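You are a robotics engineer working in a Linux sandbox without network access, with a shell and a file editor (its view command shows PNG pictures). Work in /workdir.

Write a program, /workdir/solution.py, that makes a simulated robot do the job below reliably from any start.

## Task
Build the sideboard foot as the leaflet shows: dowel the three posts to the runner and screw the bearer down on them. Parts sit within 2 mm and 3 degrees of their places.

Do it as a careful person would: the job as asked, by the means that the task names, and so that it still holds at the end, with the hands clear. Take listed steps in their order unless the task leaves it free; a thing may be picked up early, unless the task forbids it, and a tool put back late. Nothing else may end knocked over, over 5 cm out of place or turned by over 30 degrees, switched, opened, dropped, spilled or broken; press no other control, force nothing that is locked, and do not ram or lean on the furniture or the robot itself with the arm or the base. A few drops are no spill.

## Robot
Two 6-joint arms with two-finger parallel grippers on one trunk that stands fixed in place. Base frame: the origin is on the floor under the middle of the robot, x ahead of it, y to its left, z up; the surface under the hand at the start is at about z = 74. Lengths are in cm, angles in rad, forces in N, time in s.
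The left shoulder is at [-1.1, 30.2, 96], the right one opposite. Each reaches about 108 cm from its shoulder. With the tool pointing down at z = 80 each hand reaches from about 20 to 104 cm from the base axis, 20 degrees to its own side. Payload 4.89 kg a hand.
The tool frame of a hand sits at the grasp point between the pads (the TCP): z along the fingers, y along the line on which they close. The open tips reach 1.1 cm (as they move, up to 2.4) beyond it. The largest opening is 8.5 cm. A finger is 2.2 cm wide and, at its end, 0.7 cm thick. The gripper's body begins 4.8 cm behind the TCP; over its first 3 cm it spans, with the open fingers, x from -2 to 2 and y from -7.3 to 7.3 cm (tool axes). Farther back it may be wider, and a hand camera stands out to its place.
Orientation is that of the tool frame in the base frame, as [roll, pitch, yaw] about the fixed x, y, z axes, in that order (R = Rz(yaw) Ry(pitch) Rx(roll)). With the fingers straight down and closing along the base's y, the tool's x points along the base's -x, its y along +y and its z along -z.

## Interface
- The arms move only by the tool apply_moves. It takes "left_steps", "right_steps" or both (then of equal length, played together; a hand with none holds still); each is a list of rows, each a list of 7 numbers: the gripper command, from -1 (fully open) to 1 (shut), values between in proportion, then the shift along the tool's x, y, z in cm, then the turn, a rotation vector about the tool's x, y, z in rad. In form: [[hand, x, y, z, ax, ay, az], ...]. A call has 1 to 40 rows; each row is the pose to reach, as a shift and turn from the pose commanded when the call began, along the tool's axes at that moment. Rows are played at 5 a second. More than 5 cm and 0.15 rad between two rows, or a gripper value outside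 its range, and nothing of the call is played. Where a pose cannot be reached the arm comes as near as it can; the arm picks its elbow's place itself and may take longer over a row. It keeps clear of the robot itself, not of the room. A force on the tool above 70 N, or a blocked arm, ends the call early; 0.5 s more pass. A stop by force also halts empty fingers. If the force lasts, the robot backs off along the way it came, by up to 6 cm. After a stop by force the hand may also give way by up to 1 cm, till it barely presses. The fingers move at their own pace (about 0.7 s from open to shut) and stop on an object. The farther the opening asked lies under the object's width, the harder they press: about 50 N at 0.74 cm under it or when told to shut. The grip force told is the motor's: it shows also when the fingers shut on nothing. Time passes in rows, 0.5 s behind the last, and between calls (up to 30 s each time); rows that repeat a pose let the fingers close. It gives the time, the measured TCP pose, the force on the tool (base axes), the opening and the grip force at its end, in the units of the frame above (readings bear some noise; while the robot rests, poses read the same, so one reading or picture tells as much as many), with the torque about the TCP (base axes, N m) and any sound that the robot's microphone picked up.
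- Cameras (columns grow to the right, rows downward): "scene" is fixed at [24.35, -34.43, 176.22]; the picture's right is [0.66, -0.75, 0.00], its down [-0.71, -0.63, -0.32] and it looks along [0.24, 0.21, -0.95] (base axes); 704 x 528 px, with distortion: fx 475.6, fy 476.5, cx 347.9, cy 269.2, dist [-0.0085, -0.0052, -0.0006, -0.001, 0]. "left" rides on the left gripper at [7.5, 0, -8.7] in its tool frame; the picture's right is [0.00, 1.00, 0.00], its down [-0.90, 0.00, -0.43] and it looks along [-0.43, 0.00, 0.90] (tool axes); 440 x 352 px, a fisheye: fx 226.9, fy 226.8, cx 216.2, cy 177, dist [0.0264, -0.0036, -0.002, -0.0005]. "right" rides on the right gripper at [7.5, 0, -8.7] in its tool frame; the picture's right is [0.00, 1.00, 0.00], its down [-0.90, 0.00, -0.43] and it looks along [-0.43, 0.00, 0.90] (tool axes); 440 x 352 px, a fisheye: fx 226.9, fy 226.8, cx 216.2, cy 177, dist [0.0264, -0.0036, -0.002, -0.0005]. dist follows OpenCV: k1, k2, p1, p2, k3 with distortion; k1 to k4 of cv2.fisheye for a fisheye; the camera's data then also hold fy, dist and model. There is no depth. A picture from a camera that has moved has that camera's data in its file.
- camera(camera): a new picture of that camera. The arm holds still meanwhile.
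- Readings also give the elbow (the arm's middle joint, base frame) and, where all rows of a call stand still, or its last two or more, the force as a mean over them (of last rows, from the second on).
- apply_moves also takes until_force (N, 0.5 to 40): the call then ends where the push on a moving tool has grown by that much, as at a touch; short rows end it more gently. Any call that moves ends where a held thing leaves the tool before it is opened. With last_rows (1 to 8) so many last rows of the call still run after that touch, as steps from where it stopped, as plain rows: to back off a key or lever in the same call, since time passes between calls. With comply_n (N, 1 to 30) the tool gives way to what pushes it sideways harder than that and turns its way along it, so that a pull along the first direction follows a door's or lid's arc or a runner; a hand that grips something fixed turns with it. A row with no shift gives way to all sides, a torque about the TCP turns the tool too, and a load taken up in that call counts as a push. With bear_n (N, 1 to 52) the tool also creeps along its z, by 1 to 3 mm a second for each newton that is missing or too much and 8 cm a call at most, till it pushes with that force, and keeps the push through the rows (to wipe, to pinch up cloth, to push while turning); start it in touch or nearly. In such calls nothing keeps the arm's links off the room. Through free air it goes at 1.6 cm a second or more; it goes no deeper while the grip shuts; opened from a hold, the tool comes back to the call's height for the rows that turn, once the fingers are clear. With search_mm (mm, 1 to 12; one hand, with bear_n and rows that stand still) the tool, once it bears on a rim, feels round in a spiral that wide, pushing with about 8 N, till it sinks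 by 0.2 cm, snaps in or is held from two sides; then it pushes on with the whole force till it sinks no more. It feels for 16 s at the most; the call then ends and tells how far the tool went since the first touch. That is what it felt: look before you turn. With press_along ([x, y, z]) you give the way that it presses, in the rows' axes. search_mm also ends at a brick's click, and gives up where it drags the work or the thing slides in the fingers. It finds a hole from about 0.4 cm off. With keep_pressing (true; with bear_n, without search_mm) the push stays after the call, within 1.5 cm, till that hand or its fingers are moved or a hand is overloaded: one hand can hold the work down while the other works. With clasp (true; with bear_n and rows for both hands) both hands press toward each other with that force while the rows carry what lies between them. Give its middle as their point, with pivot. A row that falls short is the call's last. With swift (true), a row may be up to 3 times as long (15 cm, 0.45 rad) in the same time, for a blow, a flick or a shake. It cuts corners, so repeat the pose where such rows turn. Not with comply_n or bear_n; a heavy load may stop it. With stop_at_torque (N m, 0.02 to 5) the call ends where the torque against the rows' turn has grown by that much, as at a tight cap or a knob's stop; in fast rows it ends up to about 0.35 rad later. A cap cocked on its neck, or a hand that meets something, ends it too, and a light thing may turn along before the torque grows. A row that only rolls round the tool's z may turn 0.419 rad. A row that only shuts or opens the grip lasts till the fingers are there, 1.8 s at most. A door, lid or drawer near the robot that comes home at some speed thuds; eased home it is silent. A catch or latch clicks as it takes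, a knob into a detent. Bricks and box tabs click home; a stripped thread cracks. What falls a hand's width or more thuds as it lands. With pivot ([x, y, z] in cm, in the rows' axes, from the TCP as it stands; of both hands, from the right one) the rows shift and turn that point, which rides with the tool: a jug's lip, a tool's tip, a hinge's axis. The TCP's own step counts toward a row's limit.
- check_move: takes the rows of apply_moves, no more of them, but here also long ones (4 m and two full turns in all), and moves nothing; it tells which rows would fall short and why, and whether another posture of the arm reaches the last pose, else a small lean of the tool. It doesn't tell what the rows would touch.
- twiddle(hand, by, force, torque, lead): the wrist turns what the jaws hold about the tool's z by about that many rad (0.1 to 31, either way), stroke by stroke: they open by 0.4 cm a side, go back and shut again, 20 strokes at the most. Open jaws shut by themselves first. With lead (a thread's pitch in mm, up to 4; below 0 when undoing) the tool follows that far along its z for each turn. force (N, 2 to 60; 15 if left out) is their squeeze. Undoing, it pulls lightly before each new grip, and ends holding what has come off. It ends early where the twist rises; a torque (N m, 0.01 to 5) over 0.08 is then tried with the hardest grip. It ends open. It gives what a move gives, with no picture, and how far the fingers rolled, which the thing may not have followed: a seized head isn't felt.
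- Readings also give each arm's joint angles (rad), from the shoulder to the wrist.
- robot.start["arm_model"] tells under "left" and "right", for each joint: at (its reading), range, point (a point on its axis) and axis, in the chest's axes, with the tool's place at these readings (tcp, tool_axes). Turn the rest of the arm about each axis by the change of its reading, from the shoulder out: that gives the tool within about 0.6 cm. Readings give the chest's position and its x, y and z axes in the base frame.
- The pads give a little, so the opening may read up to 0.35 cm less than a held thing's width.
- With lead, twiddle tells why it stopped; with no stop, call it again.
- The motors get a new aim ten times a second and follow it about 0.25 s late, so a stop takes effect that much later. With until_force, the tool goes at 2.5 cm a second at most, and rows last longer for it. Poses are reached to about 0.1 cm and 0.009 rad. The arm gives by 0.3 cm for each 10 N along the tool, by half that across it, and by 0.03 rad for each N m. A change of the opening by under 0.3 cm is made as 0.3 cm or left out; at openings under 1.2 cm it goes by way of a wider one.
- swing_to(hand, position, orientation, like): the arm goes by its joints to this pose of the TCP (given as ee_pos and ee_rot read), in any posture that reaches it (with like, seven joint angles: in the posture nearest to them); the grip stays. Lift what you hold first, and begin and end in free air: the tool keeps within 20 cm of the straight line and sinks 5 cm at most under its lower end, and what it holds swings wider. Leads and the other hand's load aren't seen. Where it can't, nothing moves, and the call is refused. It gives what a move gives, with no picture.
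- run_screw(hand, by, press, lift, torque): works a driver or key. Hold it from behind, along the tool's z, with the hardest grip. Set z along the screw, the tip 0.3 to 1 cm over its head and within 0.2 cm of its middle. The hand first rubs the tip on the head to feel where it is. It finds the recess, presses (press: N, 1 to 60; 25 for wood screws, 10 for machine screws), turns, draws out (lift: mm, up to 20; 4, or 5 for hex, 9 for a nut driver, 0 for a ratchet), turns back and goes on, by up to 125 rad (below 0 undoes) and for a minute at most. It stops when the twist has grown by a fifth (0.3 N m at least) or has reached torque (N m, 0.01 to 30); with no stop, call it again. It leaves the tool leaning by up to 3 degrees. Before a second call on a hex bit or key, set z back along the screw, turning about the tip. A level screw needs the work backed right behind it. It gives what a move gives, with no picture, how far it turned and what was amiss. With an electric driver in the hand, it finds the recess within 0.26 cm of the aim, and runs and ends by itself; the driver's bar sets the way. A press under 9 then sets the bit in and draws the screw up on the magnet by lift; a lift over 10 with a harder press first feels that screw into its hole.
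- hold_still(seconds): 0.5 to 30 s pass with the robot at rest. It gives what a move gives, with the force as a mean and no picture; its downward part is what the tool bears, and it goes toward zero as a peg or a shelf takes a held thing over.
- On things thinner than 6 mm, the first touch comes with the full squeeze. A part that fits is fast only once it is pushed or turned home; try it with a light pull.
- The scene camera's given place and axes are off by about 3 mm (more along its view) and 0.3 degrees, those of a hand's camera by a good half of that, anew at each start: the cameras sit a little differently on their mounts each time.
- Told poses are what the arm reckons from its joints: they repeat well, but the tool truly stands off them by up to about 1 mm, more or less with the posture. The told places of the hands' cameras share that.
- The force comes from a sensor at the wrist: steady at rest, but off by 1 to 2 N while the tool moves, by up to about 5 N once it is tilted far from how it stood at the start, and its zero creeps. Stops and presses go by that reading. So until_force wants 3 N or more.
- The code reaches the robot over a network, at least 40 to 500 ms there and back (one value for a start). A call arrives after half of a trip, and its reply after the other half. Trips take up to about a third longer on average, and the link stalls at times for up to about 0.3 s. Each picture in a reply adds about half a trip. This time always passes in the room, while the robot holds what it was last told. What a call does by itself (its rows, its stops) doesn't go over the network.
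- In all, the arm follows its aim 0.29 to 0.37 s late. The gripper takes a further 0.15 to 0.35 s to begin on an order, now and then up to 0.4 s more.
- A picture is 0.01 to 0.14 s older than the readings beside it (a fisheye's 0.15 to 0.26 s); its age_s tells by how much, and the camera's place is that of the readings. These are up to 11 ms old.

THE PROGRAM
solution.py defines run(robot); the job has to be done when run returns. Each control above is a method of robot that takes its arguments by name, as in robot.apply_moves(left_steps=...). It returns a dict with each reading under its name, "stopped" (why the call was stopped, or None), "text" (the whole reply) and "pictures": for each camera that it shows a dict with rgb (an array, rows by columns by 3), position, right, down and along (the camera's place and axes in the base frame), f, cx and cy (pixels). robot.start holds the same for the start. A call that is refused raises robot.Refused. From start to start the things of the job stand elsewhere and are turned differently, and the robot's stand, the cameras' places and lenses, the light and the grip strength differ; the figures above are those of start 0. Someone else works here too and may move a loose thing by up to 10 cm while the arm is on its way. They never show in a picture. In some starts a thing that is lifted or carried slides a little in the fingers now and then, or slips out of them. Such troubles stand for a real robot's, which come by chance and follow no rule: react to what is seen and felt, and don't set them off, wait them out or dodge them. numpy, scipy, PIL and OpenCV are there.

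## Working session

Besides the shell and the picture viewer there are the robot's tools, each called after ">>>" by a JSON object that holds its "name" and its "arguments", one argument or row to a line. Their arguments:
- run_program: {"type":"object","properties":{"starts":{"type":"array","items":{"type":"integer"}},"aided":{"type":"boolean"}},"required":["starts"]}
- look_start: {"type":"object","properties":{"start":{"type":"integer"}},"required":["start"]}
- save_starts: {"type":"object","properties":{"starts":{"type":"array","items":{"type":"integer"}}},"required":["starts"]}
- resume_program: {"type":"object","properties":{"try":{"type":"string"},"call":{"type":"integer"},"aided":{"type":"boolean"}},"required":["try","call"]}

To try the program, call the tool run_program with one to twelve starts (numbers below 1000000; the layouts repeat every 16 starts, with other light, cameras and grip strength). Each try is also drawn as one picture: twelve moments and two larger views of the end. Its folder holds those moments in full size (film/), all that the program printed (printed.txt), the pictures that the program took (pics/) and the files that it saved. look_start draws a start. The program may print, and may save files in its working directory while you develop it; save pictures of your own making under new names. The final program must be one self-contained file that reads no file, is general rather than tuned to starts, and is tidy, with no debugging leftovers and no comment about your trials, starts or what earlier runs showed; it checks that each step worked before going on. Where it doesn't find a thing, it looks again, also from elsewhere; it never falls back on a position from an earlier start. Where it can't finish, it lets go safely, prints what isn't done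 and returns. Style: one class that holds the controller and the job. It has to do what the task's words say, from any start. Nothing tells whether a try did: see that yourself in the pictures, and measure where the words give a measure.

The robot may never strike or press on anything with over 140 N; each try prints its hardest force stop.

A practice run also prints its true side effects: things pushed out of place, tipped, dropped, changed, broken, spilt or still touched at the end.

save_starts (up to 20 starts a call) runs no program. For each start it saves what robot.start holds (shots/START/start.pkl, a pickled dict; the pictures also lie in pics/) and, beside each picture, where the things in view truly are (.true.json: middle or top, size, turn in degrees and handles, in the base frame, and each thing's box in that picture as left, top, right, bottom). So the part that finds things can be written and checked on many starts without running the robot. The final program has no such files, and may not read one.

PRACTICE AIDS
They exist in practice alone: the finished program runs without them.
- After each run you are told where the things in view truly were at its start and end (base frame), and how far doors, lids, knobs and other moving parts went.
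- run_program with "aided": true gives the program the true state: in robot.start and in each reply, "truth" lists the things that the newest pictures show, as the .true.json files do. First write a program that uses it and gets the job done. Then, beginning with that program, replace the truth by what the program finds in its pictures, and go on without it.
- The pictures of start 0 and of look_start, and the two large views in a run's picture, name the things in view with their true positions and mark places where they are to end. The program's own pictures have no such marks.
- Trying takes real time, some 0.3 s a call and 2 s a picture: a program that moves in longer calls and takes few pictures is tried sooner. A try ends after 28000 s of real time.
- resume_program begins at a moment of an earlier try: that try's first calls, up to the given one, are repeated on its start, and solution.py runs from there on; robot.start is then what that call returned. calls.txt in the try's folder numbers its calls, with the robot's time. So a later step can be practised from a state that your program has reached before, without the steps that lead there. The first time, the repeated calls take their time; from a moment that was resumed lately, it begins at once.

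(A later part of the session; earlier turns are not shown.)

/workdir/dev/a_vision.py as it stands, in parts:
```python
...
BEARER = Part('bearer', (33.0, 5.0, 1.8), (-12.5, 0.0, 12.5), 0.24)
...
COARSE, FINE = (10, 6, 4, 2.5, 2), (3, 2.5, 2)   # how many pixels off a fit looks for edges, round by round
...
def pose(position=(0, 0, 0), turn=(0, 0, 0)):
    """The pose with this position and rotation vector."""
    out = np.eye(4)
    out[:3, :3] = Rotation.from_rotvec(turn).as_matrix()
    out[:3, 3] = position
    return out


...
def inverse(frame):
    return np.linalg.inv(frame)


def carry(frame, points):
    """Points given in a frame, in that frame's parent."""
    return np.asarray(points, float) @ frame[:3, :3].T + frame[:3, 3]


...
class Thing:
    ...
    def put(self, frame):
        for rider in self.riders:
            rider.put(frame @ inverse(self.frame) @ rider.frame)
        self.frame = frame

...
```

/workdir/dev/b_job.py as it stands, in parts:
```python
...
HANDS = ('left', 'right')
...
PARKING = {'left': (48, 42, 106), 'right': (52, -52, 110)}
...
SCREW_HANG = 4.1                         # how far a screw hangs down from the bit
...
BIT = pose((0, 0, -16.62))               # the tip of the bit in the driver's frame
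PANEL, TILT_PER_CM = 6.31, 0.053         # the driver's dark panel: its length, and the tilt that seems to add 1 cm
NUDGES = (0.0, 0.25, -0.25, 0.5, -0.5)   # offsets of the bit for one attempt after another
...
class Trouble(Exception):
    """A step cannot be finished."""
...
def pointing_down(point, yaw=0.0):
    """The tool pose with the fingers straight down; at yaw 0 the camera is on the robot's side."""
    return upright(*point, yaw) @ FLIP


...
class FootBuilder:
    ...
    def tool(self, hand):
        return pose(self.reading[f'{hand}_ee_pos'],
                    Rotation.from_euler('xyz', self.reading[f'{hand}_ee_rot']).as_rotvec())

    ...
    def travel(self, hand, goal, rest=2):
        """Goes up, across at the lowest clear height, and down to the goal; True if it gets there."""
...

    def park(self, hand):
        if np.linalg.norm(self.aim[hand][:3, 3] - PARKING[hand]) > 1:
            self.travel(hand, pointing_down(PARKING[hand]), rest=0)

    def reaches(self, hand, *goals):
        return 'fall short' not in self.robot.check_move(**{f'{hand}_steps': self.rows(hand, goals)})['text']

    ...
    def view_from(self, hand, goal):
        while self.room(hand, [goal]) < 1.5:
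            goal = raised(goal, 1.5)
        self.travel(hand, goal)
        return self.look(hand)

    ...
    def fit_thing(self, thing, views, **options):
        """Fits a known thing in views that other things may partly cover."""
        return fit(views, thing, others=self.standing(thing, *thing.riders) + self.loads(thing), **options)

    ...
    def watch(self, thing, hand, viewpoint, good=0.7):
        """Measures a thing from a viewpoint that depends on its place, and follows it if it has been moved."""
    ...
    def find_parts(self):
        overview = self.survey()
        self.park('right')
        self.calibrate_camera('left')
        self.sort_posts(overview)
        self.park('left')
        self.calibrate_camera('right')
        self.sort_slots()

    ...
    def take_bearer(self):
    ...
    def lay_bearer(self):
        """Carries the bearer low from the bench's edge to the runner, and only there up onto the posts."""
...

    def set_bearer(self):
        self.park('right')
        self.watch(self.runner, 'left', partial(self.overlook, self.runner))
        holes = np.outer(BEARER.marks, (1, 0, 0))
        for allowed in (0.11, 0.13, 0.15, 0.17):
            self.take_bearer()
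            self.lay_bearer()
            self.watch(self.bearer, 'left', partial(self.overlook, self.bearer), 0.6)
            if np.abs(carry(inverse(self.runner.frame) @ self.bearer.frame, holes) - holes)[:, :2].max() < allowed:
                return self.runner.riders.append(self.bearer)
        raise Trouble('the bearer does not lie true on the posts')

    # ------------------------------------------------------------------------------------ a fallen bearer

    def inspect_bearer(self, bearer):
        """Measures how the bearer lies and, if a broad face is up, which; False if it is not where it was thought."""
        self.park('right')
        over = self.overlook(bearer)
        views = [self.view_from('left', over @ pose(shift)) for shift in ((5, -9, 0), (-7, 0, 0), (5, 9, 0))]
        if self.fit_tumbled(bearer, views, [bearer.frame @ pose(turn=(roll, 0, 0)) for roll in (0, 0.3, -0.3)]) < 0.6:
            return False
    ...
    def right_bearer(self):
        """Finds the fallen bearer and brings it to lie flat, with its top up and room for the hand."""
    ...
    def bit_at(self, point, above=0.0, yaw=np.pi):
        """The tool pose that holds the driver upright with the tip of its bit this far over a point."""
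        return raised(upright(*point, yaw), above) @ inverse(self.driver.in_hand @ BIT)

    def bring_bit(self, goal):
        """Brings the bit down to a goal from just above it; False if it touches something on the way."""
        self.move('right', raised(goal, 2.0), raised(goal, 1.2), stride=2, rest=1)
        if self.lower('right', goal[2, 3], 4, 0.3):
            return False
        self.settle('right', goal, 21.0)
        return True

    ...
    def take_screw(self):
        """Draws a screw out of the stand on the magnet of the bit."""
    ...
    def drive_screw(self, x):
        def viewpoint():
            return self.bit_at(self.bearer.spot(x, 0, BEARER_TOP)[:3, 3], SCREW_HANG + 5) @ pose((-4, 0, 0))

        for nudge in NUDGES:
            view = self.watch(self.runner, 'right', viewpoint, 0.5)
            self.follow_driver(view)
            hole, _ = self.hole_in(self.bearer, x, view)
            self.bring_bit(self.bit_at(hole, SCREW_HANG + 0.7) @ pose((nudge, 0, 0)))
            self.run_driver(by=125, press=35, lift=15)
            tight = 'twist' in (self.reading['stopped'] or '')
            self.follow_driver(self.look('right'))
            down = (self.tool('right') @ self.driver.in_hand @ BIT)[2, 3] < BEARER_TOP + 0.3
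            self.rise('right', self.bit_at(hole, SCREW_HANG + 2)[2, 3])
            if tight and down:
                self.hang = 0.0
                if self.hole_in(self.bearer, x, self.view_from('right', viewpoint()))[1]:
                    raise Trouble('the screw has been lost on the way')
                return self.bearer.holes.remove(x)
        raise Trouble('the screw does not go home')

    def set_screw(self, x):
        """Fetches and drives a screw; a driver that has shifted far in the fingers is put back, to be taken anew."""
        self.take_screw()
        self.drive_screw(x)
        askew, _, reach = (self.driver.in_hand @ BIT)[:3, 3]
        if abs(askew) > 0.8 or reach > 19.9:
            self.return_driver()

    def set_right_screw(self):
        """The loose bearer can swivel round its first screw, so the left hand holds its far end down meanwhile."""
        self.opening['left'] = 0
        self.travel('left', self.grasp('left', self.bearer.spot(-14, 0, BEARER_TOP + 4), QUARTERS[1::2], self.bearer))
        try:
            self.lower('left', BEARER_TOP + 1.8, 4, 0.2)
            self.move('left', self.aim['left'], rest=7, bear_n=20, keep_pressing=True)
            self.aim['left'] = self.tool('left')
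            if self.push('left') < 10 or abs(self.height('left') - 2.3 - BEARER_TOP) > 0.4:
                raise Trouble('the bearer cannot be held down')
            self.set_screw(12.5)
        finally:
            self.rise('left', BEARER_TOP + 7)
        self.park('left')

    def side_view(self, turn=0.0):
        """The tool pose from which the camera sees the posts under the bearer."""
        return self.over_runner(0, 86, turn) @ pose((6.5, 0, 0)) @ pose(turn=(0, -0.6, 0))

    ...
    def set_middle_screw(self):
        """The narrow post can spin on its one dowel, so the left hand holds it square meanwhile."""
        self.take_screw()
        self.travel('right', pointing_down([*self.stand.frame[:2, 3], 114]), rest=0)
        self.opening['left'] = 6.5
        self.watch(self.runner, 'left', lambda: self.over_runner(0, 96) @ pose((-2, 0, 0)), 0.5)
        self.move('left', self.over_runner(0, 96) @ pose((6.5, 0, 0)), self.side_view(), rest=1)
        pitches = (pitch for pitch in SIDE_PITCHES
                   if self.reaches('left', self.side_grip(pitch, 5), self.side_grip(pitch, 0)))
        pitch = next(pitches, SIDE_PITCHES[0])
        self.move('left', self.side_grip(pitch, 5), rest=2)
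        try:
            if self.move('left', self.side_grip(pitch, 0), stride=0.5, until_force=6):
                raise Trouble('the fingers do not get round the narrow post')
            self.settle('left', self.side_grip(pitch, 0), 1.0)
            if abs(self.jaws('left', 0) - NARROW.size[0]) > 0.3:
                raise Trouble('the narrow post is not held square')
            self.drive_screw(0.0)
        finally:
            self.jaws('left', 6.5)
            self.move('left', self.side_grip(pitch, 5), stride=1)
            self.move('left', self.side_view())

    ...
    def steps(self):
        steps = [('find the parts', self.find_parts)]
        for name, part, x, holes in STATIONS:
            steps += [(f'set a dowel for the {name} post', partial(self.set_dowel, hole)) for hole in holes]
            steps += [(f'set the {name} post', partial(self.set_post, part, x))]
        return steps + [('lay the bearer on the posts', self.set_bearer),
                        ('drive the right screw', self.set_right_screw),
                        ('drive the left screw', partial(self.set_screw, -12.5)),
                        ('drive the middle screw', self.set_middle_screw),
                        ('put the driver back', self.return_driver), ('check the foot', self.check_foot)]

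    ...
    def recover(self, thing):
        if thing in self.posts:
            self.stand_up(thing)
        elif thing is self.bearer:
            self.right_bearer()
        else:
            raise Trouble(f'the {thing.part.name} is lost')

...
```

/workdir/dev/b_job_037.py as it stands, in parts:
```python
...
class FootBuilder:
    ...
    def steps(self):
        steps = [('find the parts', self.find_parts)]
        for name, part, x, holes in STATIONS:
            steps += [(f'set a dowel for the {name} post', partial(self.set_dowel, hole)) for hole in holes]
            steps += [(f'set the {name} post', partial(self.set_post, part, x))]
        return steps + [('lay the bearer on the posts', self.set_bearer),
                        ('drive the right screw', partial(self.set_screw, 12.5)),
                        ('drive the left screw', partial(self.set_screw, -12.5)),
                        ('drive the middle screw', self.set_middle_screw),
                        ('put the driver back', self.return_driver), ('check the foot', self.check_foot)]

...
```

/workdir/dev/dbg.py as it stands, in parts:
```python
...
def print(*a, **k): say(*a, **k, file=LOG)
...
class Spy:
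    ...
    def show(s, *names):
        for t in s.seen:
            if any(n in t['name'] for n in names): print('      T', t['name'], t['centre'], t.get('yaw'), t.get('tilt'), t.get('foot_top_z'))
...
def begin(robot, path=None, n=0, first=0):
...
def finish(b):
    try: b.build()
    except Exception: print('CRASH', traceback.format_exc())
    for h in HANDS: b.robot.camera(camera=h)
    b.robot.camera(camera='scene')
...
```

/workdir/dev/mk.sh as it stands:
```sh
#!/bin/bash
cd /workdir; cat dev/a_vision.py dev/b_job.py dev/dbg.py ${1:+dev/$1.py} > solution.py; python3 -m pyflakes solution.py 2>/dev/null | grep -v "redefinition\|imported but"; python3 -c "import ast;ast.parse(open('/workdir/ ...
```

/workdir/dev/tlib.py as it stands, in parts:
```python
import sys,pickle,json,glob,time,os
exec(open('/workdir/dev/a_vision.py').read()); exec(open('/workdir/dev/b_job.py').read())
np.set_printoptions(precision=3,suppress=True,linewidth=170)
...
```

```bash
cd /workdir && python3 - <<'EOF'
import re
s = open('dev/b_job.py').read()

a = s.index("    def set_right_screw(self):"); b = s.index("    def side_view(self")
s = s[:a] + s[b:]
s = s.replace("('drive the right screw', self.set_right_screw),", "('drive the right screw', partial(self.set_screw, 12.5)),")
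s = s.replace('''to be taken anew."""
        self.take_screw()
''', '''to be taken anew."""
        self.park('left')
        self.take_screw()
''')
s = s.replace("PANEL, TILT_PER_CM = 6.31, 0.053 ", "PANEL, TILT_PER_CM = 6.36, 0.048 ")
s = s.replace('''    def park(self, hand):
        if np.linalg.norm(self.aim[hand][:3, 3] - PARKING[hand]) > 1:
            self.travel(hand, pointing_down(PARKING[hand]), rest=0)
''', '''    def park(self, hand):
        """Takes a hand out of the other one's way; with the driver it waits over the stand."""
        place = (*self.stand.frame[:2, 3], 114) if self.held[hand] else PARKING[hand]
        if np.linalg.norm(self.aim[hand][:3, 3] - place) > 1:
            self.travel(hand, pointing_down(place), rest=0)
''')
s = s.replace("""        self.travel('right', pointing_down([*self.stand.frame[:2, 3], 114]), rest=0)
""", """        self.park('right')
""")
a = s.index("    def set_bearer(self):"); b = s.index("    # ------------------------------------------------------------------------------------ a fallen bearer")
s = s[:a] + '''    def watch_bearer(self):
        self.watch(self.bearer, 'left', partial(self.overlook, self.bearer), 0.6)

    def bearer_error(self):
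        """How far the bearer's holes lie off their places over the runner."""
        holes = np.outer(BEARER.marks, (1, 0, 0))
        return np.abs(carry(inverse(self.runner.frame) @ self.bearer.frame, holes) - holes)[:, :2].max()

    def true_bearer(self):
        for allowed in (0.11, 0.13, 0.15, 0.17):
            self.take_bearer()
            self.lay_bearer()
            self.watch_bearer()
            if self.bearer_error() < allowed:
                return
        raise Trouble('the bearer does not lie true on the posts')

    def set_bearer(self):
        self.park('right')
        self.watch(self.runner, 'left', partial(self.overlook, self.runner))
        self.true_bearer()
        self.runner.riders.append(self.bearer)

    def check_bearer(self):
        """Lays the loose bearer anew if a screw that missed its hole has shifted it."""
        self.park('right')
        self.runner.riders.remove(self.bearer)
        self.watch_bearer()
        views = [self.view_from('left', self.side_view(turn)) for turn in (0.5, -0.5)]
        self.runner.put(self.fit_thing(self.runner, views, reaches=FINE).frame)
        if self.bearer_error() > 0.17:
            self.true_bearer()
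        self.runner.riders.append(self.bearer)
        self.park('left')

''' + s[b:]
s = s.replace('''            self.bring_bit(self.bit_at(hole, SCREW_HANG + 0.7) @ pose((nudge, 0, 0)))
''', '''            self.bring_bit(self.bit_at(hole, SCREW_HANG + 0.7) @ pose((nudge / 2, 0, 0)))
''')
s = s.replace('''                return self.bearer.holes.remove(x)
        raise Trouble('the screw does not go home')
''', '''                return self.bearer.holes.remove(x)
            if len(self.bearer.holes) == len(BEARER.marks):
                self.check_bearer()
        raise Trouble('the screw does not go home')
''')
s = s.replace("        elif thing is self.bearer:\n            self.right_bearer()", "        elif thing is self.bearer and not self.held['right']:\n            self.right_bearer()")
open('dev/b_job.py', 'w').write(s)
EOF
diff dev/b_job_037.py dev/b_job.py; sed -n 255,285p runs/037_start165/calls.txt | cut -c1-200; sed -n 330,345p runs/037_start165/calls.txt | cut -c1-200; ls runs/038_start165 | grep state
```

```text
24c24
< PANEL, TILT_PER_CM = 6.31, 0.053         # the driver's dark panel: its length, and the tilt that seems to add 1 cm
---
> PANEL, TILT_PER_CM = 6.36, 0.048         # the driver's dark panel: its length, and the tilt that seems to add 1 cm
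105a106
>         self.hang = 0.0
223,224c224,227
<         if np.linalg.norm(self.aim[hand][:3, 3] - PARKING[hand]) > 1:
<             self.travel(hand, pointing_down(PARKING[hand]), rest=0)
---
>         """Takes a hand out of the other one's way; with the driver it waits over the stand."""
>         place = (*self.stand.frame[:2, 3], 114) if self.held[hand] else PARKING[hand]
>         if np.linalg.norm(self.aim[hand][:3, 3] - place) > 1:
>             self.travel(hand, pointing_down(place), rest=0)
710,712c713,717
<     def set_bearer(self):
<         self.park('right')
<         self.watch(self.runner, 'left', partial(self.overlook, self.runner))
---
>     def watch_bearer(self):
>         self.watch(self.bearer, 'left', partial(self.overlook, self.bearer), 0.6)
> 
>     def bearer_error(self):
>         """How far the bearer's holes lie off their places over the runner."""
713a719,721
>         return np.abs(carry(inverse(self.runner.frame) @ self.bearer.frame, holes) - holes)[:, :2].max()
> 
>     def true_bearer(self):
717,719c725,727
<             self.watch(self.bearer, 'left', partial(self.overlook, self.bearer), 0.6)
<             if np.abs(carry(inverse(self.runner.frame) @ self.bearer.frame, holes) - holes)[:, :2].max() < allowed:
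<                 return self.runner.riders.append(self.bearer)
---
>             self.watch_bearer()
>             if self.bearer_error() < allowed:
>                 return
721a730,747
>     def set_bearer(self):
>         self.park('right')
>         self.watch(self.runner, 'left', partial(self.overlook, self.runner))
>         self.true_bearer()
>         self.runner.riders.append(self.bearer)
> 
>     def check_bearer(self):
>         """Lays the loose bearer anew if a screw that missed its hole has shifted it."""
>         self.park('right')
>         self.runner.riders.remove(self.bearer)
>         self.watch_bearer()
>         views = [self.view_from('left', self.side_view(turn)) for turn in (0.5, -0.5)]
>         self.runner.put(self.fit_thing(self.runner, views, reaches=FINE).frame)
>         if self.bearer_error() > 0.17:
>             self.true_bearer()
>         self.runner.riders.append(self.bearer)
>         self.park('left')
> 
890c916
<         for nudge in NUDGES:
---
>         for nudge in NUDGES * 2:
896a923
>                 self.hang = SCREW_HANG
908c935
<             self.bring_bit(self.bit_at(hole, SCREW_HANG + 0.7) @ pose((nudge, 0, 0)))
---
>             self.bring_bit(self.bit_at(hole, SCREW_HANG + 0.7) @ pose((nudge / 2, 0, 0)))
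914a942
>                 self.hang = 0.0
917a946,947
>             if len(self.bearer.holes) == len(BEARER.marks):
>                 self.check_bearer()
920a951
>         """Fetches and drives a screw; a driver that has shifted far in the fingers is put back, to be taken anew."""
942c973
<         self.travel('right', pointing_down([*self.stand.frame[:2, 3], 114]), rest=0)
---
>         self.park('right')
963c994
<         """Stands the driver in its hole in the block again, turned as it was."""
---
>         """Stands the driver in its hole in the block again, turned as it was; a screw on the bit goes in with it."""
972c1003
<             if self.bring_bit(over_hole(0.5, hole) @ pose((nudge, 0, 0))):
---
>             if self.bring_bit(over_hole(self.hang + 0.5, hole) @ pose((nudge, 0, 0))):
974c1005
<             if self.height('right') < over_hole(-5.5)[2, 3]:
---
>             if self.height('right') < over_hole(self.hang - 5.5)[2, 3]:
978c1009
<             self.rise('right', over_hole(3)[2, 3])
---
>             self.rise('right', over_hole(self.hang + 3)[2, 3])
1026c1057
<         elif thing is self.bearer:
---
>         elif thing is self.bearer and not self.held['right']:
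255 497.2 s camera
256 498.7 s apply_moves
257 500.4 s apply_moves
258 502.3 s apply_moves
259 503.6 s apply_moves
260 546.8 s run_screw
261 548.9 s apply_moves
262 550.2 s apply_moves
263 553.9 s apply_moves
264 554.1 s camera
265 557.3 s apply_moves
266 557.5 s camera
267 559.7 s apply_moves
268 561.6 s apply_moves
269 562.9 s apply_moves
270 641.0 s run_screw
271 641.2 s camera
272 642.7 s apply_moves
273 644.6 s apply_moves
274 644.8 s camera
275 647.2 s apply_moves
276 647.5 s camera
277 649.7 s apply_moves
278 650.0 s camera
279 652.3 s apply_moves
280 652.5 s camera
281 654.7 s apply_moves
282 655.0 s camera
283 658.5 s apply_moves
284 658.8 s camera
285 660.9 s apply_moves
330 1078.5 s camera
331 1079.8 s apply_moves
332 1081.9 s apply_moves
333 1082.2 s camera
334 1084.3 s apply_moves
335 1086.3 s apply_moves
336 1164.9 s run_screw
337 1165.1 s camera
338 1166.8 s apply_moves
339 1170.9 s apply_moves
340 1171.2 s camera
341 1173.5 s apply_moves
342 1175.6 s apply_moves
343 1176.9 s apply_moves
344 1179.0 s apply_moves
345 1179.3 s camera
state_0.pkl
state_1.pkl
state_10.pkl
state_11.pkl
state_12.pkl
state_13.pkl
state_14.pkl
state_2.pkl
state_3.pkl
state_4.pkl
state_5.pkl
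state_6.pkl
state_7.pkl
state_8.pkl
state_9.pkl
```

```bash
cd /workdir && cat > dev/e17.py <<'EOF'


def run(robot):
    early = robot.start['t'] < 900
    b = begin(robot, '/workdir/runs/038_start165/state_11.pkl', 272 if early else 338, first=11 if early else 13)
    b.aim = {h: b.tool(h) for h in HANDS}
    b.hang = SCREW_HANG
    steps = b.steps
    if early:
        b.bearer.holes = list(BEARER.marks)
        def again():
            b.check_bearer(); b.robot.show('bearer', 'runner'); print('ERR', b.bearer_error())
            b.drive_screw(12.5)
        b.steps = lambda: [('again', again)] + steps()
    else:
        b.steps = lambda: steps()[:1]
    finish(b)
EOF
bash dev/mk.sh e17
```

```text
(no output)
```

>>> {"name": "resume_program", "arguments": {
  "try": "037_start165",
  "call": 272,
  "aided": true
}}

```text
start 165: the program ran to its end; ended at 1033 s after 121 calls; force stops 0; side effects: none; picture: runs/043_start165/film.png
truly, at the start (base frame, cm): foot runner middle [49.8, -6.0, 75.3], turned -94.0 degrees; wide post middle [42.8, 24.5, 77.0], turned 179.0 degrees; narrow post middle [56.9, 23.7, 77.0], turned -178.0 degrees; wide post middle [67.6, 11.7, 77.0], turned 158.0 degrees; foot bearer middle [37.3, -2.6, 74.9], turned -79.0 degrees; wooden dowel middle [33.8, -32.1, 77.8], turned -85.0 degrees; wooden dowel middle [34.1, -35.1, 77.8], turned -85.0 degrees; wood screw middle [34.4, -38.1, 76.6], turned -85.0 degrees; wooden dowel middle [34.6, -41.1, 77.8], turned -85.0 degrees; wood screw middle [36.9, -31.9, 76.6], turned -85.0 degrees; wooden dowel middle [37.1, -34.9, 77.8], turned -85.0 degrees; wooden dowel middle [37.3, -37.8, 77.8], turned -85.0 degrees; wood screw middle [37.6, -40.8, 76.6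], turned -85.0 degrees; cross screwdriver middle [50.3, -44.4, 84.1], turned -114.0 degrees; electric cross screwdriver middle [53.7, -36.7, 89.9], turned -114.0 degrees; way bar (green end pushed in: it drives in; red: o middle [53.3, -36.5, 84.8], slid to 0.5 (shut -0.5, open 0.5)
truly, at the end (base frame, cm): foot runner middle [49.8, -5.8, 75.3], turned -93.0 degrees; wide post middle [49.2, -18.3, 79.6], turned -111.0 degrees; narrow post middle [49.8, -5.8, 79.6], turned -1.0 degrees; wide post middle [50.3, 6.7, 79.6], turned 142.0 degrees; foot bearer middle [49.8, -5.8, 83.5], turned -93.0 degrees; cross screwdriver middle [50.2, -44.4, 84.1], turned -114.0 degrees; electric cross screwdriver middle [53.6, -36.6, 89.9], turned -114.0 degrees; striped model door middle [48.7, 42.5, 79.5], turned -90.0 degrees; striped model door middle [52.2, 42.5, 79.5], turned -90.0 degrees; wide back panel middle [55.7, 42.5, 79.5], turned -90.0 degrees; narrow back panel middle [59.2, 42.5, 79.5], turned -90.0 degrees; way bar (green end pushed in: it drives in; red: o middle [53.2, -36.5, 84.8], slid to 0.5 (shut -0.5, open 0.5); narrow back panel middle [62.7, 42.5, 79.5], turned -90.0 degrees; panel holder middle [57.5, 42.5, 75.5], turned -90.0 degrees; wide back panel middle [66.2, 42.5, 79.5], turned -90.0 degrees; model drawer middle [55.0, 54.8, 75.9], turned -90.0 degrees
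truly, parts that move: way bar (green end pushed in: it drives in; red: o slides from -5 (shut) to 5 (open) mm: 5 at the start, 5 to 5 on the way, 5 at the end; electric cross screwdriver shaft turns from 0 (shut) to 360 (open) degrees: -642.5 at the start, -18405.5 to -642.5 on the way, -18405.4 at the end
```

```bash
cd /workdir; grep -vE "^\s+\| " runs/043_start165/log.txt | cut -c1-190 | head -150
```

```text
#273 t645 r travel<park<check_bearer<again<persist [ 35.53 -36.33 113.98] F [-0.8  0.3 -2.9] w 4.19 g 49 
#274 t650 l travel<watch<watch_bearer<check_bearer [55.1  -6.17 93.41] F [0.3 0.6 1.4] w 7.52 g 0 
#275 pic l watch<watch_bearer<check_bearer<again<persist 
   fit bearer q0.59 n[56 44] m2 d [ 0.24 -1.55  0.  ] [0.  0.  8.5] err [-0.01  0.05 -0.  ] fit_thing<best<watch<watch_bea
   fit bearer q0.31 n[56 44] m1 d [ 0.08 -0.15  0.  ] [0. 0. 2.] err [ 1.4   0.09 -0.  ] fit_thing<best<watch<watch_bea
#276 t653 l travel<look_around<find_again<watch [ 53.95 -16.93 101.99] F [-0.4  0.6  0.5] w 7.52 g 0 
#277 pic l look_around<find_again<watch<watch_bearer<check_bearer 
#278 t656 l travel<look_around<find_again<watch [ 63.99  -5.92 101.99] F [-0.2 -0.4  0.6] w 7.52 g 0 
#279 pic l look_around<find_again<watch<watch_bearer<check_bearer 
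#280 t658 l travel<look_around<find_again<watch [ 54.01   5.07 102.01] F [ 0.6 -0.1  0.1] w 7.52 g 0 
#281 pic l look_around<find_again<watch<watch_bearer<check_bearer 
#282 t661 l travel<look_around<find_again<watch [ 45.95  -5.88 102.  ] F [0.4 1.2 0.8] w 7.52 g 0 
#283 pic l look_around<find_again<watch<watch_bearer<check_bearer 
   fit bearer q0.91 n[283 205] m3 d [ 0.1  -0.09  0.  ] [0.  0.  0.1] err [-0.03  0.05 -0.  ] fit_thing<find_again<watch<wat
   fit bearer q0.27 n[220 160] m0 d [-0.22  0.88  0.  ] [0.  0.  0.2] err [ 24.46 -11.99  -0.  ] fit_thing<find_again<watch<wat
#284 t664 l travel<watch<watch_bearer<check_bearer [53.4  -5.65 93.4 ] F [-0.5  0.   1.3] w 7.52 g 0 
#285 pic l watch<watch_bearer<check_bearer<again<persist 
   fit bearer q0.98 n[56 44] m3 d [0.02 0.01 0.  ] [ 0.  0. -0.] err [-0.02  0.03 -0.  ] fit_thing<best<watch<watch_bea
   fit bearer q0.98 n[56 44] m3 d [0.02 0.01 0.  ] [ 0.  0. -0.] err [-0.02  0.03 -0.  ] fit_thing<best<watch<watch_bea
#286 t668 l travel<check_bearer<again<persist [43.99 -8.46 89.  ] F [0.1 0.3 1.9] w 7.52 g 0 
#287 pic l check_bearer<again<persist<persist 
#288 t672 l travel<check_bearer<again<persist [44.54 -2.23 89.05] F [ 0.8 -1.3  0.3] w 7.52 g 0 
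#289 pic l check_bearer<again<persist<persist 
   fit runner q0.89 n[198 287] m0 d [-0.04 -0.15  0.  ] [0. 0. 2.] err [ 0.08 -0.    0.  ] fit_thing<check_bearer<again<p
#290 t676 l travel<watch<take_bearer<true_bearer [53.41 -5.66 93.41] F [-0.2  0.1  0.1] w 7.52 g 0 
#291 pic l watch<take_bearer<true_bearer<check_bearer<again 
   fit bearer q0.96 n[56 44] m3 d [-0.02 -0.01  0.  ] [0.  0.  0.1] err [-0.03  0.05 -0.  ] fit_thing<best<watch<take_bear
   fit bearer q0.96 n[56 44] m3 d [-0.02 -0.01  0.  ] [0.  0.  0.1] err [-0.03  0.05 -0.  ] fit_thing<best<watch<take_bear
#292 t681 l travel<close_on<take_bearer<true_bearer<chec [48.38 -5.89 90.42] F [0.3 0.1 1.4] w 7.52 g 0 
#293 t684 l lower<close_on<take_bearer<true_bearer<check [48.4  -5.93 84.93] F [0.  0.1 1.3] w 7.52 g 0 
#294 t687 l jaws<close_on<take_bearer<true_bearer<check_ [48.38 -5.94 84.93] F [ 0.2 -0.4  1. ] w 4.99 g 50 
#295 pic l take_bearer<true_bearer<check_bearer<again<persist<persist 
   fit bearer q0.70 n[22  4] m1 d [-0.03  0.07  0.  ] [ 0.   0.  -0.2] err [ 0.04  0.08 -0.  ] fit_thing<take_bearer<true_bea
#296 t688 l take_bearer<true_bearer<check_bearer<again [48.38 -5.92 86.4 ] F [ 0.4 -0.5 -1.5] w 4.99 g 50 
#297 t690 l lay_bearer<true_bearer<check_bearer<again<pe [49.83 -5.81 87.45] F [-0.1  0.3 -1.2] w 4.99 g 50 
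#298 t692 l lower<lay_bearer<true_bearer<check_bearer<ag [49.81 -5.79 85.67] F [ 0.5  0.3 -0.7] w 4.99 g 50 
#299 t694 l lower<lay_bearer<true_bearer<check_bearer<ag [49.82 -5.79 84.95] F [ 0.5 -0.1 -0.6] w 4.99 g 50 TOUCH
#300 t697 l jaws<let_go<lay_bearer<true_bearer<check_bea [49.82 -5.8  84.96] F [0.1 0.1 0.8] w 7.52 g 0 
#301 t698 l lay_bearer<true_bearer<check_bearer<again [49.71 -5.81 89.92] F [-0.4  0.4  0.2] w 7.52 g 0 
#302 t702 l travel<watch<watch_bearer<true_bearer [54.73 -6.05 93.4 ] F [ 0.2 -0.7  0.1] w 7.52 g 0 
#303 pic l watch<watch_bearer<true_bearer<check_bearer<again 
   fit bearer q1.00 n[84 56] m3 d [0.05 0.02 0.  ] [ 0.   0.  -0.2] err [-0.    0.05 -0.  ] fit_thing<best<watch<watch_bea
   fit bearer q1.00 n[84 56] m3 d [0.05 0.02 0.  ] [ 0.   0.  -0.2] err [-0.    0.05 -0.  ] fit_thing<best<watch<watch_bea
#304 t708 l travel<park<check_bearer<again<persist [ 47.71  41.97 105.96] F [ 1.2 -0.6  0.1] w 7.52 g 0 
      T foot runner [49.7, -5.8, 75.3] -93.0 180 [74.0, 76.6]
      T foot bearer [49.8, -5.9, 83.5] -93.0 180 [82.6, 84.4]
ERR 0.05898574481511943
#305 t711 r travel<watch<drive_screw<again [ 53.17 -18.26 112.65] F [-0.2 -0.3 -2.4] w 4.19 g 49 
#306 pic r watch<drive_screw<again<persist<persist TIP true [ 0.26 -0.03 19.  ] model [ 0.41  0.   19.01]
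   fit runner q0.86 n[84 50] m0 d [ 0.   -0.09  0.  ] [ 0.   0.  -0.2] err [-0.01 -0.    0.  ] fit_thing<best<watch<drive_scr
   fit runner q0.86 n[84 50] m0 d [ 0.01 -0.09  0.  ] [ 0.   0.  -0.2] err [-0.01 -0.01  0.  ] fit_thing<best<watch<drive_scr
#307 t713 r bring_bit<drive_screw<again<persist<persist [ 48.99 -18.32 109.28] F [-0.3 -0.1 -2.1] w 4.19 g 49 
#308 t715 r lower<bring_bit<drive_screw<again<persist [ 49.02 -18.31 108.1 ] F [-0.7  0.2 -2.8] w 4.19 g 49 
#309 t716 r settle<bring_bit<drive_screw<again<persist [ 49.12 -18.27 108.09] F [-0.4  0.1 -3.2] w 4.19 g 49 
#310 t746 r run_driver<drive_screw<again<persist<persist [ 49.   -18.37 103.29] rot [ 179.81    1.2  -178.43] F [-0.9  0.1 -3.8] w 4.19 g 50 the twist has grown
#311 pic r drive_screw<again<persist<persist<finish TIP true [ 0.3   0.05 19.03] model [ 0.31  0.   19.  ]
#312 t749 r rise<drive_screw<again<persist<persist [ 49.   -18.35 109.39] F [-0.3  0.3 -3.6] w 4.19 g 49 
#313 t751 r travel<drive_screw<again<persist [ 53.02 -18.33 112.51] F [-1.2  0.2 -3. ] w 4.19 g 49 
#314 pic r drive_screw<again<persist<persist TIP true [ 0.22 -0.   18.96] model [ 0.34  0.   18.96]
STATE 11 call 314
STEP 11 drive the left screw
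#315 t754 r travel<watch<watch_slot<take_screw [ 39.39 -38.11 106.37] F [-0.5 -0.1 -2.5] w 4.19 g 49 
#316 pic r watch<watch_slot<take_screw<set_screw TIP true [ 0.26 -0.06 19.01] model [ 0.34  0.   18.96]
   fit stand q1.00 n[84 40] m0 d [0.05 0.03 0.  ] [ 0.   0.  -0.2] err [] fit_thing<best<watch<watch_slo
   fit stand q1.00 n[84 40] m0 d [0.05 0.03 0.  ] [ 0.   0.  -0.2] err [] fit_thing<best<watch<watch_slo
#317 t756 r take_screw<set_screw<persist<persist [ 34.46 -38.13 103.7 ] F [ 0.3 -0.2 -2.2] w 4.19 g 49 
#318 t758 r bring_bit<take_screw<set_screw<persist [ 34.22 -38.02  99.48] F [-0.2  0.7 -2.1] w 4.19 g 49 
#319 t760 r lower<bring_bit<take_screw<set_screw [ 34.24 -38.03  98.24] F [-0.2 -0.6 -2.1] w 4.19 g 49 
#320 t761 r settle<bring_bit<take_screw<set_screw [ 34.36 -38.08  98.28] F [-0.8 -0.4 -2.2] w 4.19 g 49 
#321 t806 r run_driver<take_screw<set_screw<persist<pers [ 33.98 -38.04  99.77] rot [178.83   1.2  113.8 ] F [-0.5 -0.3 -3.2] w 4.19 g 49 
#322 t808 r take_screw<set_screw<persist [ 33.98 -38.04 102.74] F [-1.2 -0.3 -3.3] w 4.19 g 49 
#323 t809 r take_screw<set_screw<persist [ 33.97 -38.06 105.79] F [-1.2  0.4 -2.6] w 4.19 g 49 
#324 t813 r travel<watch<watch_slot<take_screw [ 39.33 -38.05 106.28] F [-1.2 -0.4 -1.9] w 4.19 g 49 
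#325 pic r watch<watch_slot<take_screw<set_screw TIP true [ 0.23 -0.08 19.02] model [ 0.31  0.   18.9 ]
   fit stand q1.00 n[84 40] m0 d [-0.03  0.02  0.  ] [ 0.  0. -0.] err [] fit_thing<best<watch<watch_slo
   fit stand q1.00 n[84 40] m0 d [-0.04  0.02  0.  ] [ 0.  0. -0.] err [] fit_thing<best<watch<watch_slo
#326 t818 r travel<watch<drive_screw<set_screw [ 54.37   6.72 112.48] F [-0.6 -0.5 -2.8] w 4.19 g 49 
#327 pic r watch<drive_screw<set_screw<persist TIP true [ 0.23  0.01 18.92] model [ 0.27  0.   18.96]
   fit runner q0.80 n[84 46] m0 d [-0.02  0.02  0.  ] [0. 0. 0.] err [0.01 0.02 0.  ] fit_thing<best<watch<drive_scr
   fit runner q0.79 n[84 46] m0 d [-0.02  0.02  0.  ] [0. 0. 0.] err [0.01 0.02 0.  ] fit_thing<best<watch<drive_scr
#328 t820 r bring_bit<drive_screw<set_screw<persist [ 50.37   6.75 109.33] F [-0.3 -0.5 -1.8] w 4.19 g 49 
#329 t822 r lower<bring_bit<drive_screw<set_screw [ 50.42   6.73 108.05] F [-0.3  0.1 -2.5] w 4.19 g 49 
#330 t851 r run_driver<drive_screw<set_screw<persist<per [ 50.49   6.5  103.26] rot [ 179.29    1.43 -178.6 ] F [-0.7  0.5 -3. ] w 4.19 g 49 the twist has grown
#331 pic r drive_screw<set_screw<persist<persist TIP true [ 0.65 -0.09 19.  ] model [ 0.25  0.   18.95]
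#332 t853 r rise<drive_screw<set_screw<persist [ 50.53   6.52 109.3 ] F [-0.6  0.5 -3.2] w 4.19 g 49 
#333 t855 r travel<drive_screw<set_screw [ 54.46   6.74 112.47] F [-0.5 -0.3 -2.1] w 4.19 g 49 
#334 pic r drive_screw<set_screw<persist<persist TIP true [ 0.71 -0.16 18.9 ] model [ 0.59  0.   18.84]
STATE 12 call 334
STEP 12 drive the middle screw
#335 t860 r travel<watch<watch_slot<take_screw [ 42.66 -40.8  104.88] F [-0.6  0.5 -2. ] w 4.19 g 49 
#336 pic r watch<watch_slot<take_screw<set_middle_screw TIP true [ 0.64 -0.03 19.22] model [ 0.59  0.   18.84]
   fit stand q1.00 n[56 40] m0 d [-0.01 -0.04  0.  ] [0.  0.  0.2] err [] fit_thing<best<watch<watch_slo
   fit stand q1.00 n[56 40] m0 d [-0.01 -0.04  0.  ] [0.  0.  0.1] err [] fit_thing<best<watch<watch_slo
#337 t862 r take_screw<set_middle_screw<persist<persist [ 37.53 -40.74 104.07] F [-0.6  0.5 -2.8] w 4.19 g 49 
#338 t864 r bring_bit<take_screw<set_middle_screw<persis [ 37.54 -40.77  99.67] F [-0.4  0.6 -2.2] w 4.19 g 49 
#339 t866 r lower<bring_bit<take_screw<set_middle_screw [ 37.56 -40.81  98.55] F [ 0.4  1.1 -2.4] w 4.19 g 49 
#340 t907 r run_driver<take_screw<set_middle_screw<persi [ 36.87 -40.82 100.02] rot [178.09   2.81 113.8 ] F [-0.9  0.  -3.1] w 4.19 g 50 
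#341 t909 r take_screw<set_middle_screw<persist [ 36.83 -40.84 103.  ] F [-0.3  0.2 -2.9] w 4.19 g 49 
#342 t910 r take_screw<set_middle_screw<persist [ 36.8  -40.83 105.97] F [ 0.2 -0.1 -3.3] w 4.19 g 49 
#343 t914 r travel<watch<watch_slot<take_screw [ 42.43 -40.79 105.08] F [-0.7  0.2 -2.1] w 4.19 g 49 
#344 pic r watch<watch_slot<take_screw<set_middle_screw TIP true [ 0.59  0.02 19.22] model [ 0.71  0.   19.17]
   fit stand q1.00 n[56 40] m0 d [-0.    0.03  0.  ] [ 0.  0. -0.] err [] fit_thing<best<watch<watch_slo
   fit stand q1.00 n[56 40] m0 d [-0.01  0.03  0.  ] [ 0.   0.  -0.1] err [] fit_thing<best<watch<watch_slo
#345 t916 r travel<park<set_middle_screw<persist [ 35.73 -36.42 113.98] F [-0.4  0.  -2.7] w 4.19 g 50 
#346 t921 l travel<watch<set_middle_screw [51.97 -5.76 95.78] F [1.2 0.2 1.5] w 6.53 g 0 
#347 pic l watch<set_middle_screw<persist<persist 
   fit runner q0.86 n[111  55] m0 d [0.   0.04 0.  ] [0.  0.  0.2] err [0.05 0.01 0.  ] fit_thing<best<watch<set_middl
   fit runner q0.86 n[110  55] m0 d [0.   0.04 0.  ] [0.  0.  0.2] err [0.05 0.01 0.  ] fit_thing<best<watch<set_middl
#348 t924 l set_middle_screw<persist<persist [43.2  -5.42 85.97] F [-0.5 -0.9  1.3] w 6.53 g 0 
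#350 t927 l set_middle_screw<persist<persist [43.72 -5.48 82.44] F [-0.2 -0.2  2. ] w 6.53 g 0 
#351 t930 l set_middle_screw<persist<persist [47.66 -5.68 79.35] F [-0.5 -0.2  1.6] w 6.53 g 0 
#352 t931 l settle<set_middle_screw<persist<persist [47.76 -5.7  79.33] F [ 0.  -0.2  1.4] w 6.53 g 0 
#353 t933 l jaws<set_middle_screw<persist<persist [47.75 -5.7  79.37] F [-0.9  0.6  1.9] w 4.06 g 51 
#354 t937 r travel<watch<drive_screw<set_middle_screw [ 53.8   -5.85 112.74] F [-0.1  0.3 -2.2] w 4.19 g 49 
#355 pic r watch<drive_screw<set_middle_screw<persist TIP true [ 0.68 -0.1  19.27] model [ 0.64  0.   19.1 ]
   fit runner q0.96 n[84 48] m0 d [-0.05 -0.04  0.  ] [ 0.   0.  -0.2] err [-0.09  0.06  0.  ] fit_thing<best<watch<drive_scr
   fit runner q0.97 n[84 48] m0 d [-0.05 -0.04  0.  ] [ 0.   0.  -0.2] err [-0.09  0.07  0.  ] fit_thing<best<watch<drive_scr
#356 t939 r bring_bit<drive_screw<set_middle_screw<persi [ 49.72  -5.81 109.41] F [-0.3  0.9 -1.1] w 4.19 g 49 
#357 t941 r lower<bring_bit<drive_screw<set_middle_screw [ 49.81  -5.79 108.18] F [-0.3  0.8 -2.7] w 4.19 g 50 
#358 t973 r run_driver<drive_screw<set_middle_screw<pers [ 48.99  -6.14 103.57] rot [ 179.18    5.56 -178.6 ] F [-0.7  0.7 -2.7] w 4.19 g 50 the twist has grown
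#359 pic r drive_screw<set_middle_screw<persist<persist TIP true [ 1.06  0.03 19.21] model [ 0.67  0.   19.1 ]
#360 t975 r rise<drive_screw<set_middle_screw<persist [ 48.96  -6.15 109.49] F [-0.5  0.1 -2.9] w 4.19 g 49 
#361 t977 r travel<drive_screw<set_middle_screw [ 53.79  -5.83 112.76] F [-0.7  0.3 -2.3] w 4.19 g 49 
#362 pic r drive_screw<set_middle_screw<persist<persist TIP true [ 1.05 -0.   19.18] model [ 0.93  0.   19.04]
#363 t979 l jaws<set_middle_screw<persist<persist [47.75 -5.69 79.36] F [-1.2 -0.7  0.9] w 6.53 g 0 
#364 t981 l set_middle_screw<persist<persist [43.71 -5.39 82.39] F [-0.2 -0.4  0.7] w 6.53 g 0 
#365 t983 l set_middle_screw<persist<persist [43.15 -5.32 85.95] F [-0.7 -0.4  0.4] w 6.53 g 0 
STATE 13 call 365
STEP 13 put the driver back
#366 t986 r travel<watch<return_driver [ 54.9  -33.97 109.73] F [-0.1 -0.2 -1.8] w 4.19 g 49 
#367 pic r watch<return_driver<persist<persist TIP true [ 1.12 -0.08 19.4 ] model [ 0.93  0.   19.04]
   fit tool block q1.00 n[38 25] m0 d [ 0.01 -0.01  0.  ] [0.  0.  0.1] err [-0.03  0.03  0.  ] fit_thing<best<watch<return_dr
   fit tool block q1.00 n[38 25] m0 d [ 0.01 -0.01  0.  ] [0.  0.  0.1] err [-0.03  0.04  0.  ] fit_thing<best<watch<return_dr
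#368 t989 r bring_bit<return_driver<persist<persist [ 53.63 -36.74 101.94] F [-0.1  0.4 -1.6] w 4.19 g 49 
#369 t991 r lower<bring_bit<return_driver<persist [ 53.65 -36.75 100.79] F [-0.5  0.1 -2. ] w 4.19 g 49 
#370 t993 r lower<return_driver<persist<persist [ 53.68 -36.73  99.58] F [-0.6  0.2 -1.8] w 4.19 g 49 TOUCH
#371 t994 r rise<return_driver<persist<persist [ 53.68 -36.7  103.22] F [-0.5 -0.1 -2.7] w 4.19 g 49 
#372 t996 r travel<watch<return_driver [ 54.91 -33.99 109.9 ] F [-0.7 -0.1 -2.6] w 4.19 g 50 
#373 pic r watch<return_driver<persist<persist TIP true [ 1.03 -0.01 19.52] model [ 0.91  0.   19.22]
   fit tool block q1.00 n[39 24] m0 d [ 0.09 -0.05  0.  ] [ 0.  0. -0.] err [-0.11 -0.03  0.  ] fit_thing<best<watch<return_dr
   fit tool block q1.00 n[39 25] m0 d [ 0.09 -0.05  0.  ] [ 0.   0.  -0.1] err [-0.11 -0.03  0.  ] fit_thing<best<watch<return_dr
#374 t999 r bring_bit<return_driver<persist<persist [ 53.58 -36.9  101.96] F [-0.5 -0.1 -2.6] w 4.19 g 49 
#375 t1001 r lower<bring_bit<return_driver<persist [ 53.62 -36.9  100.82] F [-0.4 -0.2 -2.2] w 4.19 g 49 
#376 t1002 r settle<bring_bit<return_driver<persist [ 53.64 -36.98 100.83] F [-0.4  0.3 -1.7] w 4.19 g 49 
#377 t1003 r settle<bring_bit<return_driver<persist [ 53.46 -37.02 100.82] F [-0.4 -0.4 -2.1] w 4.19 g 49 
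#378 t1009 r lower<return_driver<persist<persist [ 53.39 -37.03  94.24] F [ 1.3  2.8 -0.5] w 4.19 g 49 
#379 t1010 r lower<return_driver<persist<persist [ 53.55 -37.    94.2 ] F [ 0.4  1.5 -1.4] w 4.19 g 49 TOUCH
#380 t1012 r jaws<let_go<return_driver<persist<persist [ 53.47 -37.04  94.2 ] F [-0.8  0.5  0.6] w 7.04 g 0 
#381 t1014 r return_driver<persist<persist [ 53.53 -36.97 101.24] F [ 0.3 -0.5 -0.1] w 7.04 g 0 
STATE 14 call 381
```

View /workdir/runs/043_start165/film.png

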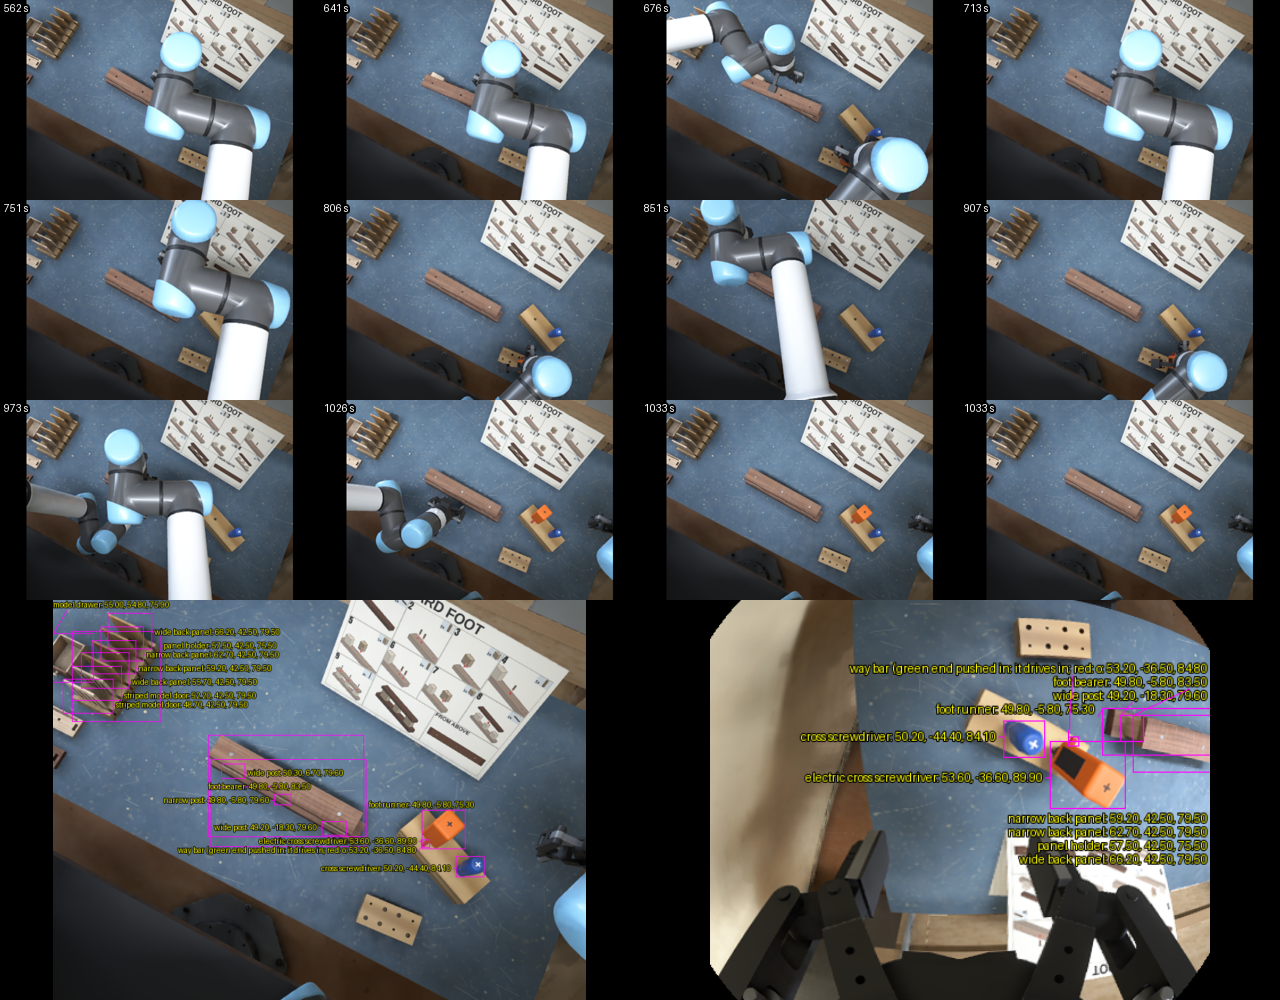

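>>> {"name": "resume_program", "arguments": {
  "try": "037_start165",
  "call": 338,
  "aided": true
}}

```text
start 165: the program ran to its end; ended at 1271 s after 71 calls; force stops 0; side effects: foot drivers power is still touched; picture: runs/044_start165/film.png
truly, at the start (base frame, cm): foot runner middle [49.8, -6.0, 75.3], turned -94.0 degrees; wide post middle [42.8, 24.5, 77.0], turned 179.0 degrees; narrow post middle [56.9, 23.7, 77.0], turned -178.0 degrees; wide post middle [67.6, 11.7, 77.0], turned 158.0 degrees; foot bearer middle [37.3, -2.6, 74.9], turned -79.0 degrees; wooden dowel middle [33.8, -32.1, 77.8], turned -85.0 degrees; wooden dowel middle [34.1, -35.1, 77.8], turned -85.0 degrees; wood screw middle [34.4, -38.1, 76.6], turned -85.0 degrees; wooden dowel middle [34.6, -41.1, 77.8], turned -85.0 degrees; wood screw middle [36.9, -31.9, 76.6], turned -85.0 degrees; wooden dowel middle [37.1, -34.9, 77.8], turned -85.0 degrees; wooden dowel middle [37.3, -37.8, 77.8], turned -85.0 degrees; wood screw middle [37.6, -40.8, 76.6], turned -85.0 degrees; cross screwdriver middle [50.3, -44.4, 84.1], turned -114.0 degrees; electric cross screwdriver middle [53.7, -36.7, 89.9], turned -114.0 degrees; way bar (green end pushed in: it drives in; red: o middle [53.3, -36.5, 84.8], slid to 0.5 (shut -0.5, open 0.5)
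truly, at the end (base frame, cm): foot runner middle [49.9, -5.9, 75.3], turned -93.0 degrees; wide post middle [49.2, -18.3, 79.6], turned -99.0 degrees; narrow post middle [49.9, -5.9, 79.6], turned -178.0 degrees; wide post middle [50.5, 6.6, 79.6], turned -117.0 degrees; foot bearer middle [48.5, -5.9, 83.5], turned -87.0 degrees; wood screw middle [49.2, -18.3, 82.2], turned -90.0 degrees; wood screw middle [37.7, -40.8, 76.6], turned -85.0 degrees; electric cross screwdriver middle [53.9, -36.3, 103.1], turned -114.0 degrees; way bar (green end pushed in: it drives in; red: o middle [53.4, -36.2, 98.1], slid to 0.5 (shut -0.5, open 0.5); electric cross screwdriver shaft middle [53.8, -36.4, 92.7], turned to -19598.1 degrees (shut 0.0, open 360.0); cross screwdriver middle [50.2, -44.4, 84.1], turned -114.0 degrees; striped model door middle [48.7, 42.5, 79.5], turned -90.0 degrees; striped model door middle [52.2, 42.5, 79.5], turned -90.0 degrees; wide back panel middle [55.7, 42.5, 79.5], turned -90.0 degrees; narrow back panel middle [59.2, 42.5, 79.5], turned -90.0 degrees; tool block middle [52.0, -40.6, 77.5], turned -114.0 degrees
truly, parts that move: way bar (green end pushed in: it drives in; red: o slides from -5 (shut) to 5 (open) mm: 5 at the start, 5 to 5 on the way, 5 at the end; electric cross screwdriver shaft turns from 0 (shut) to 360 (open) degrees: -642.5 at the start, -19598.1 to -642.5 on the way, -19598.1 at the end
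```

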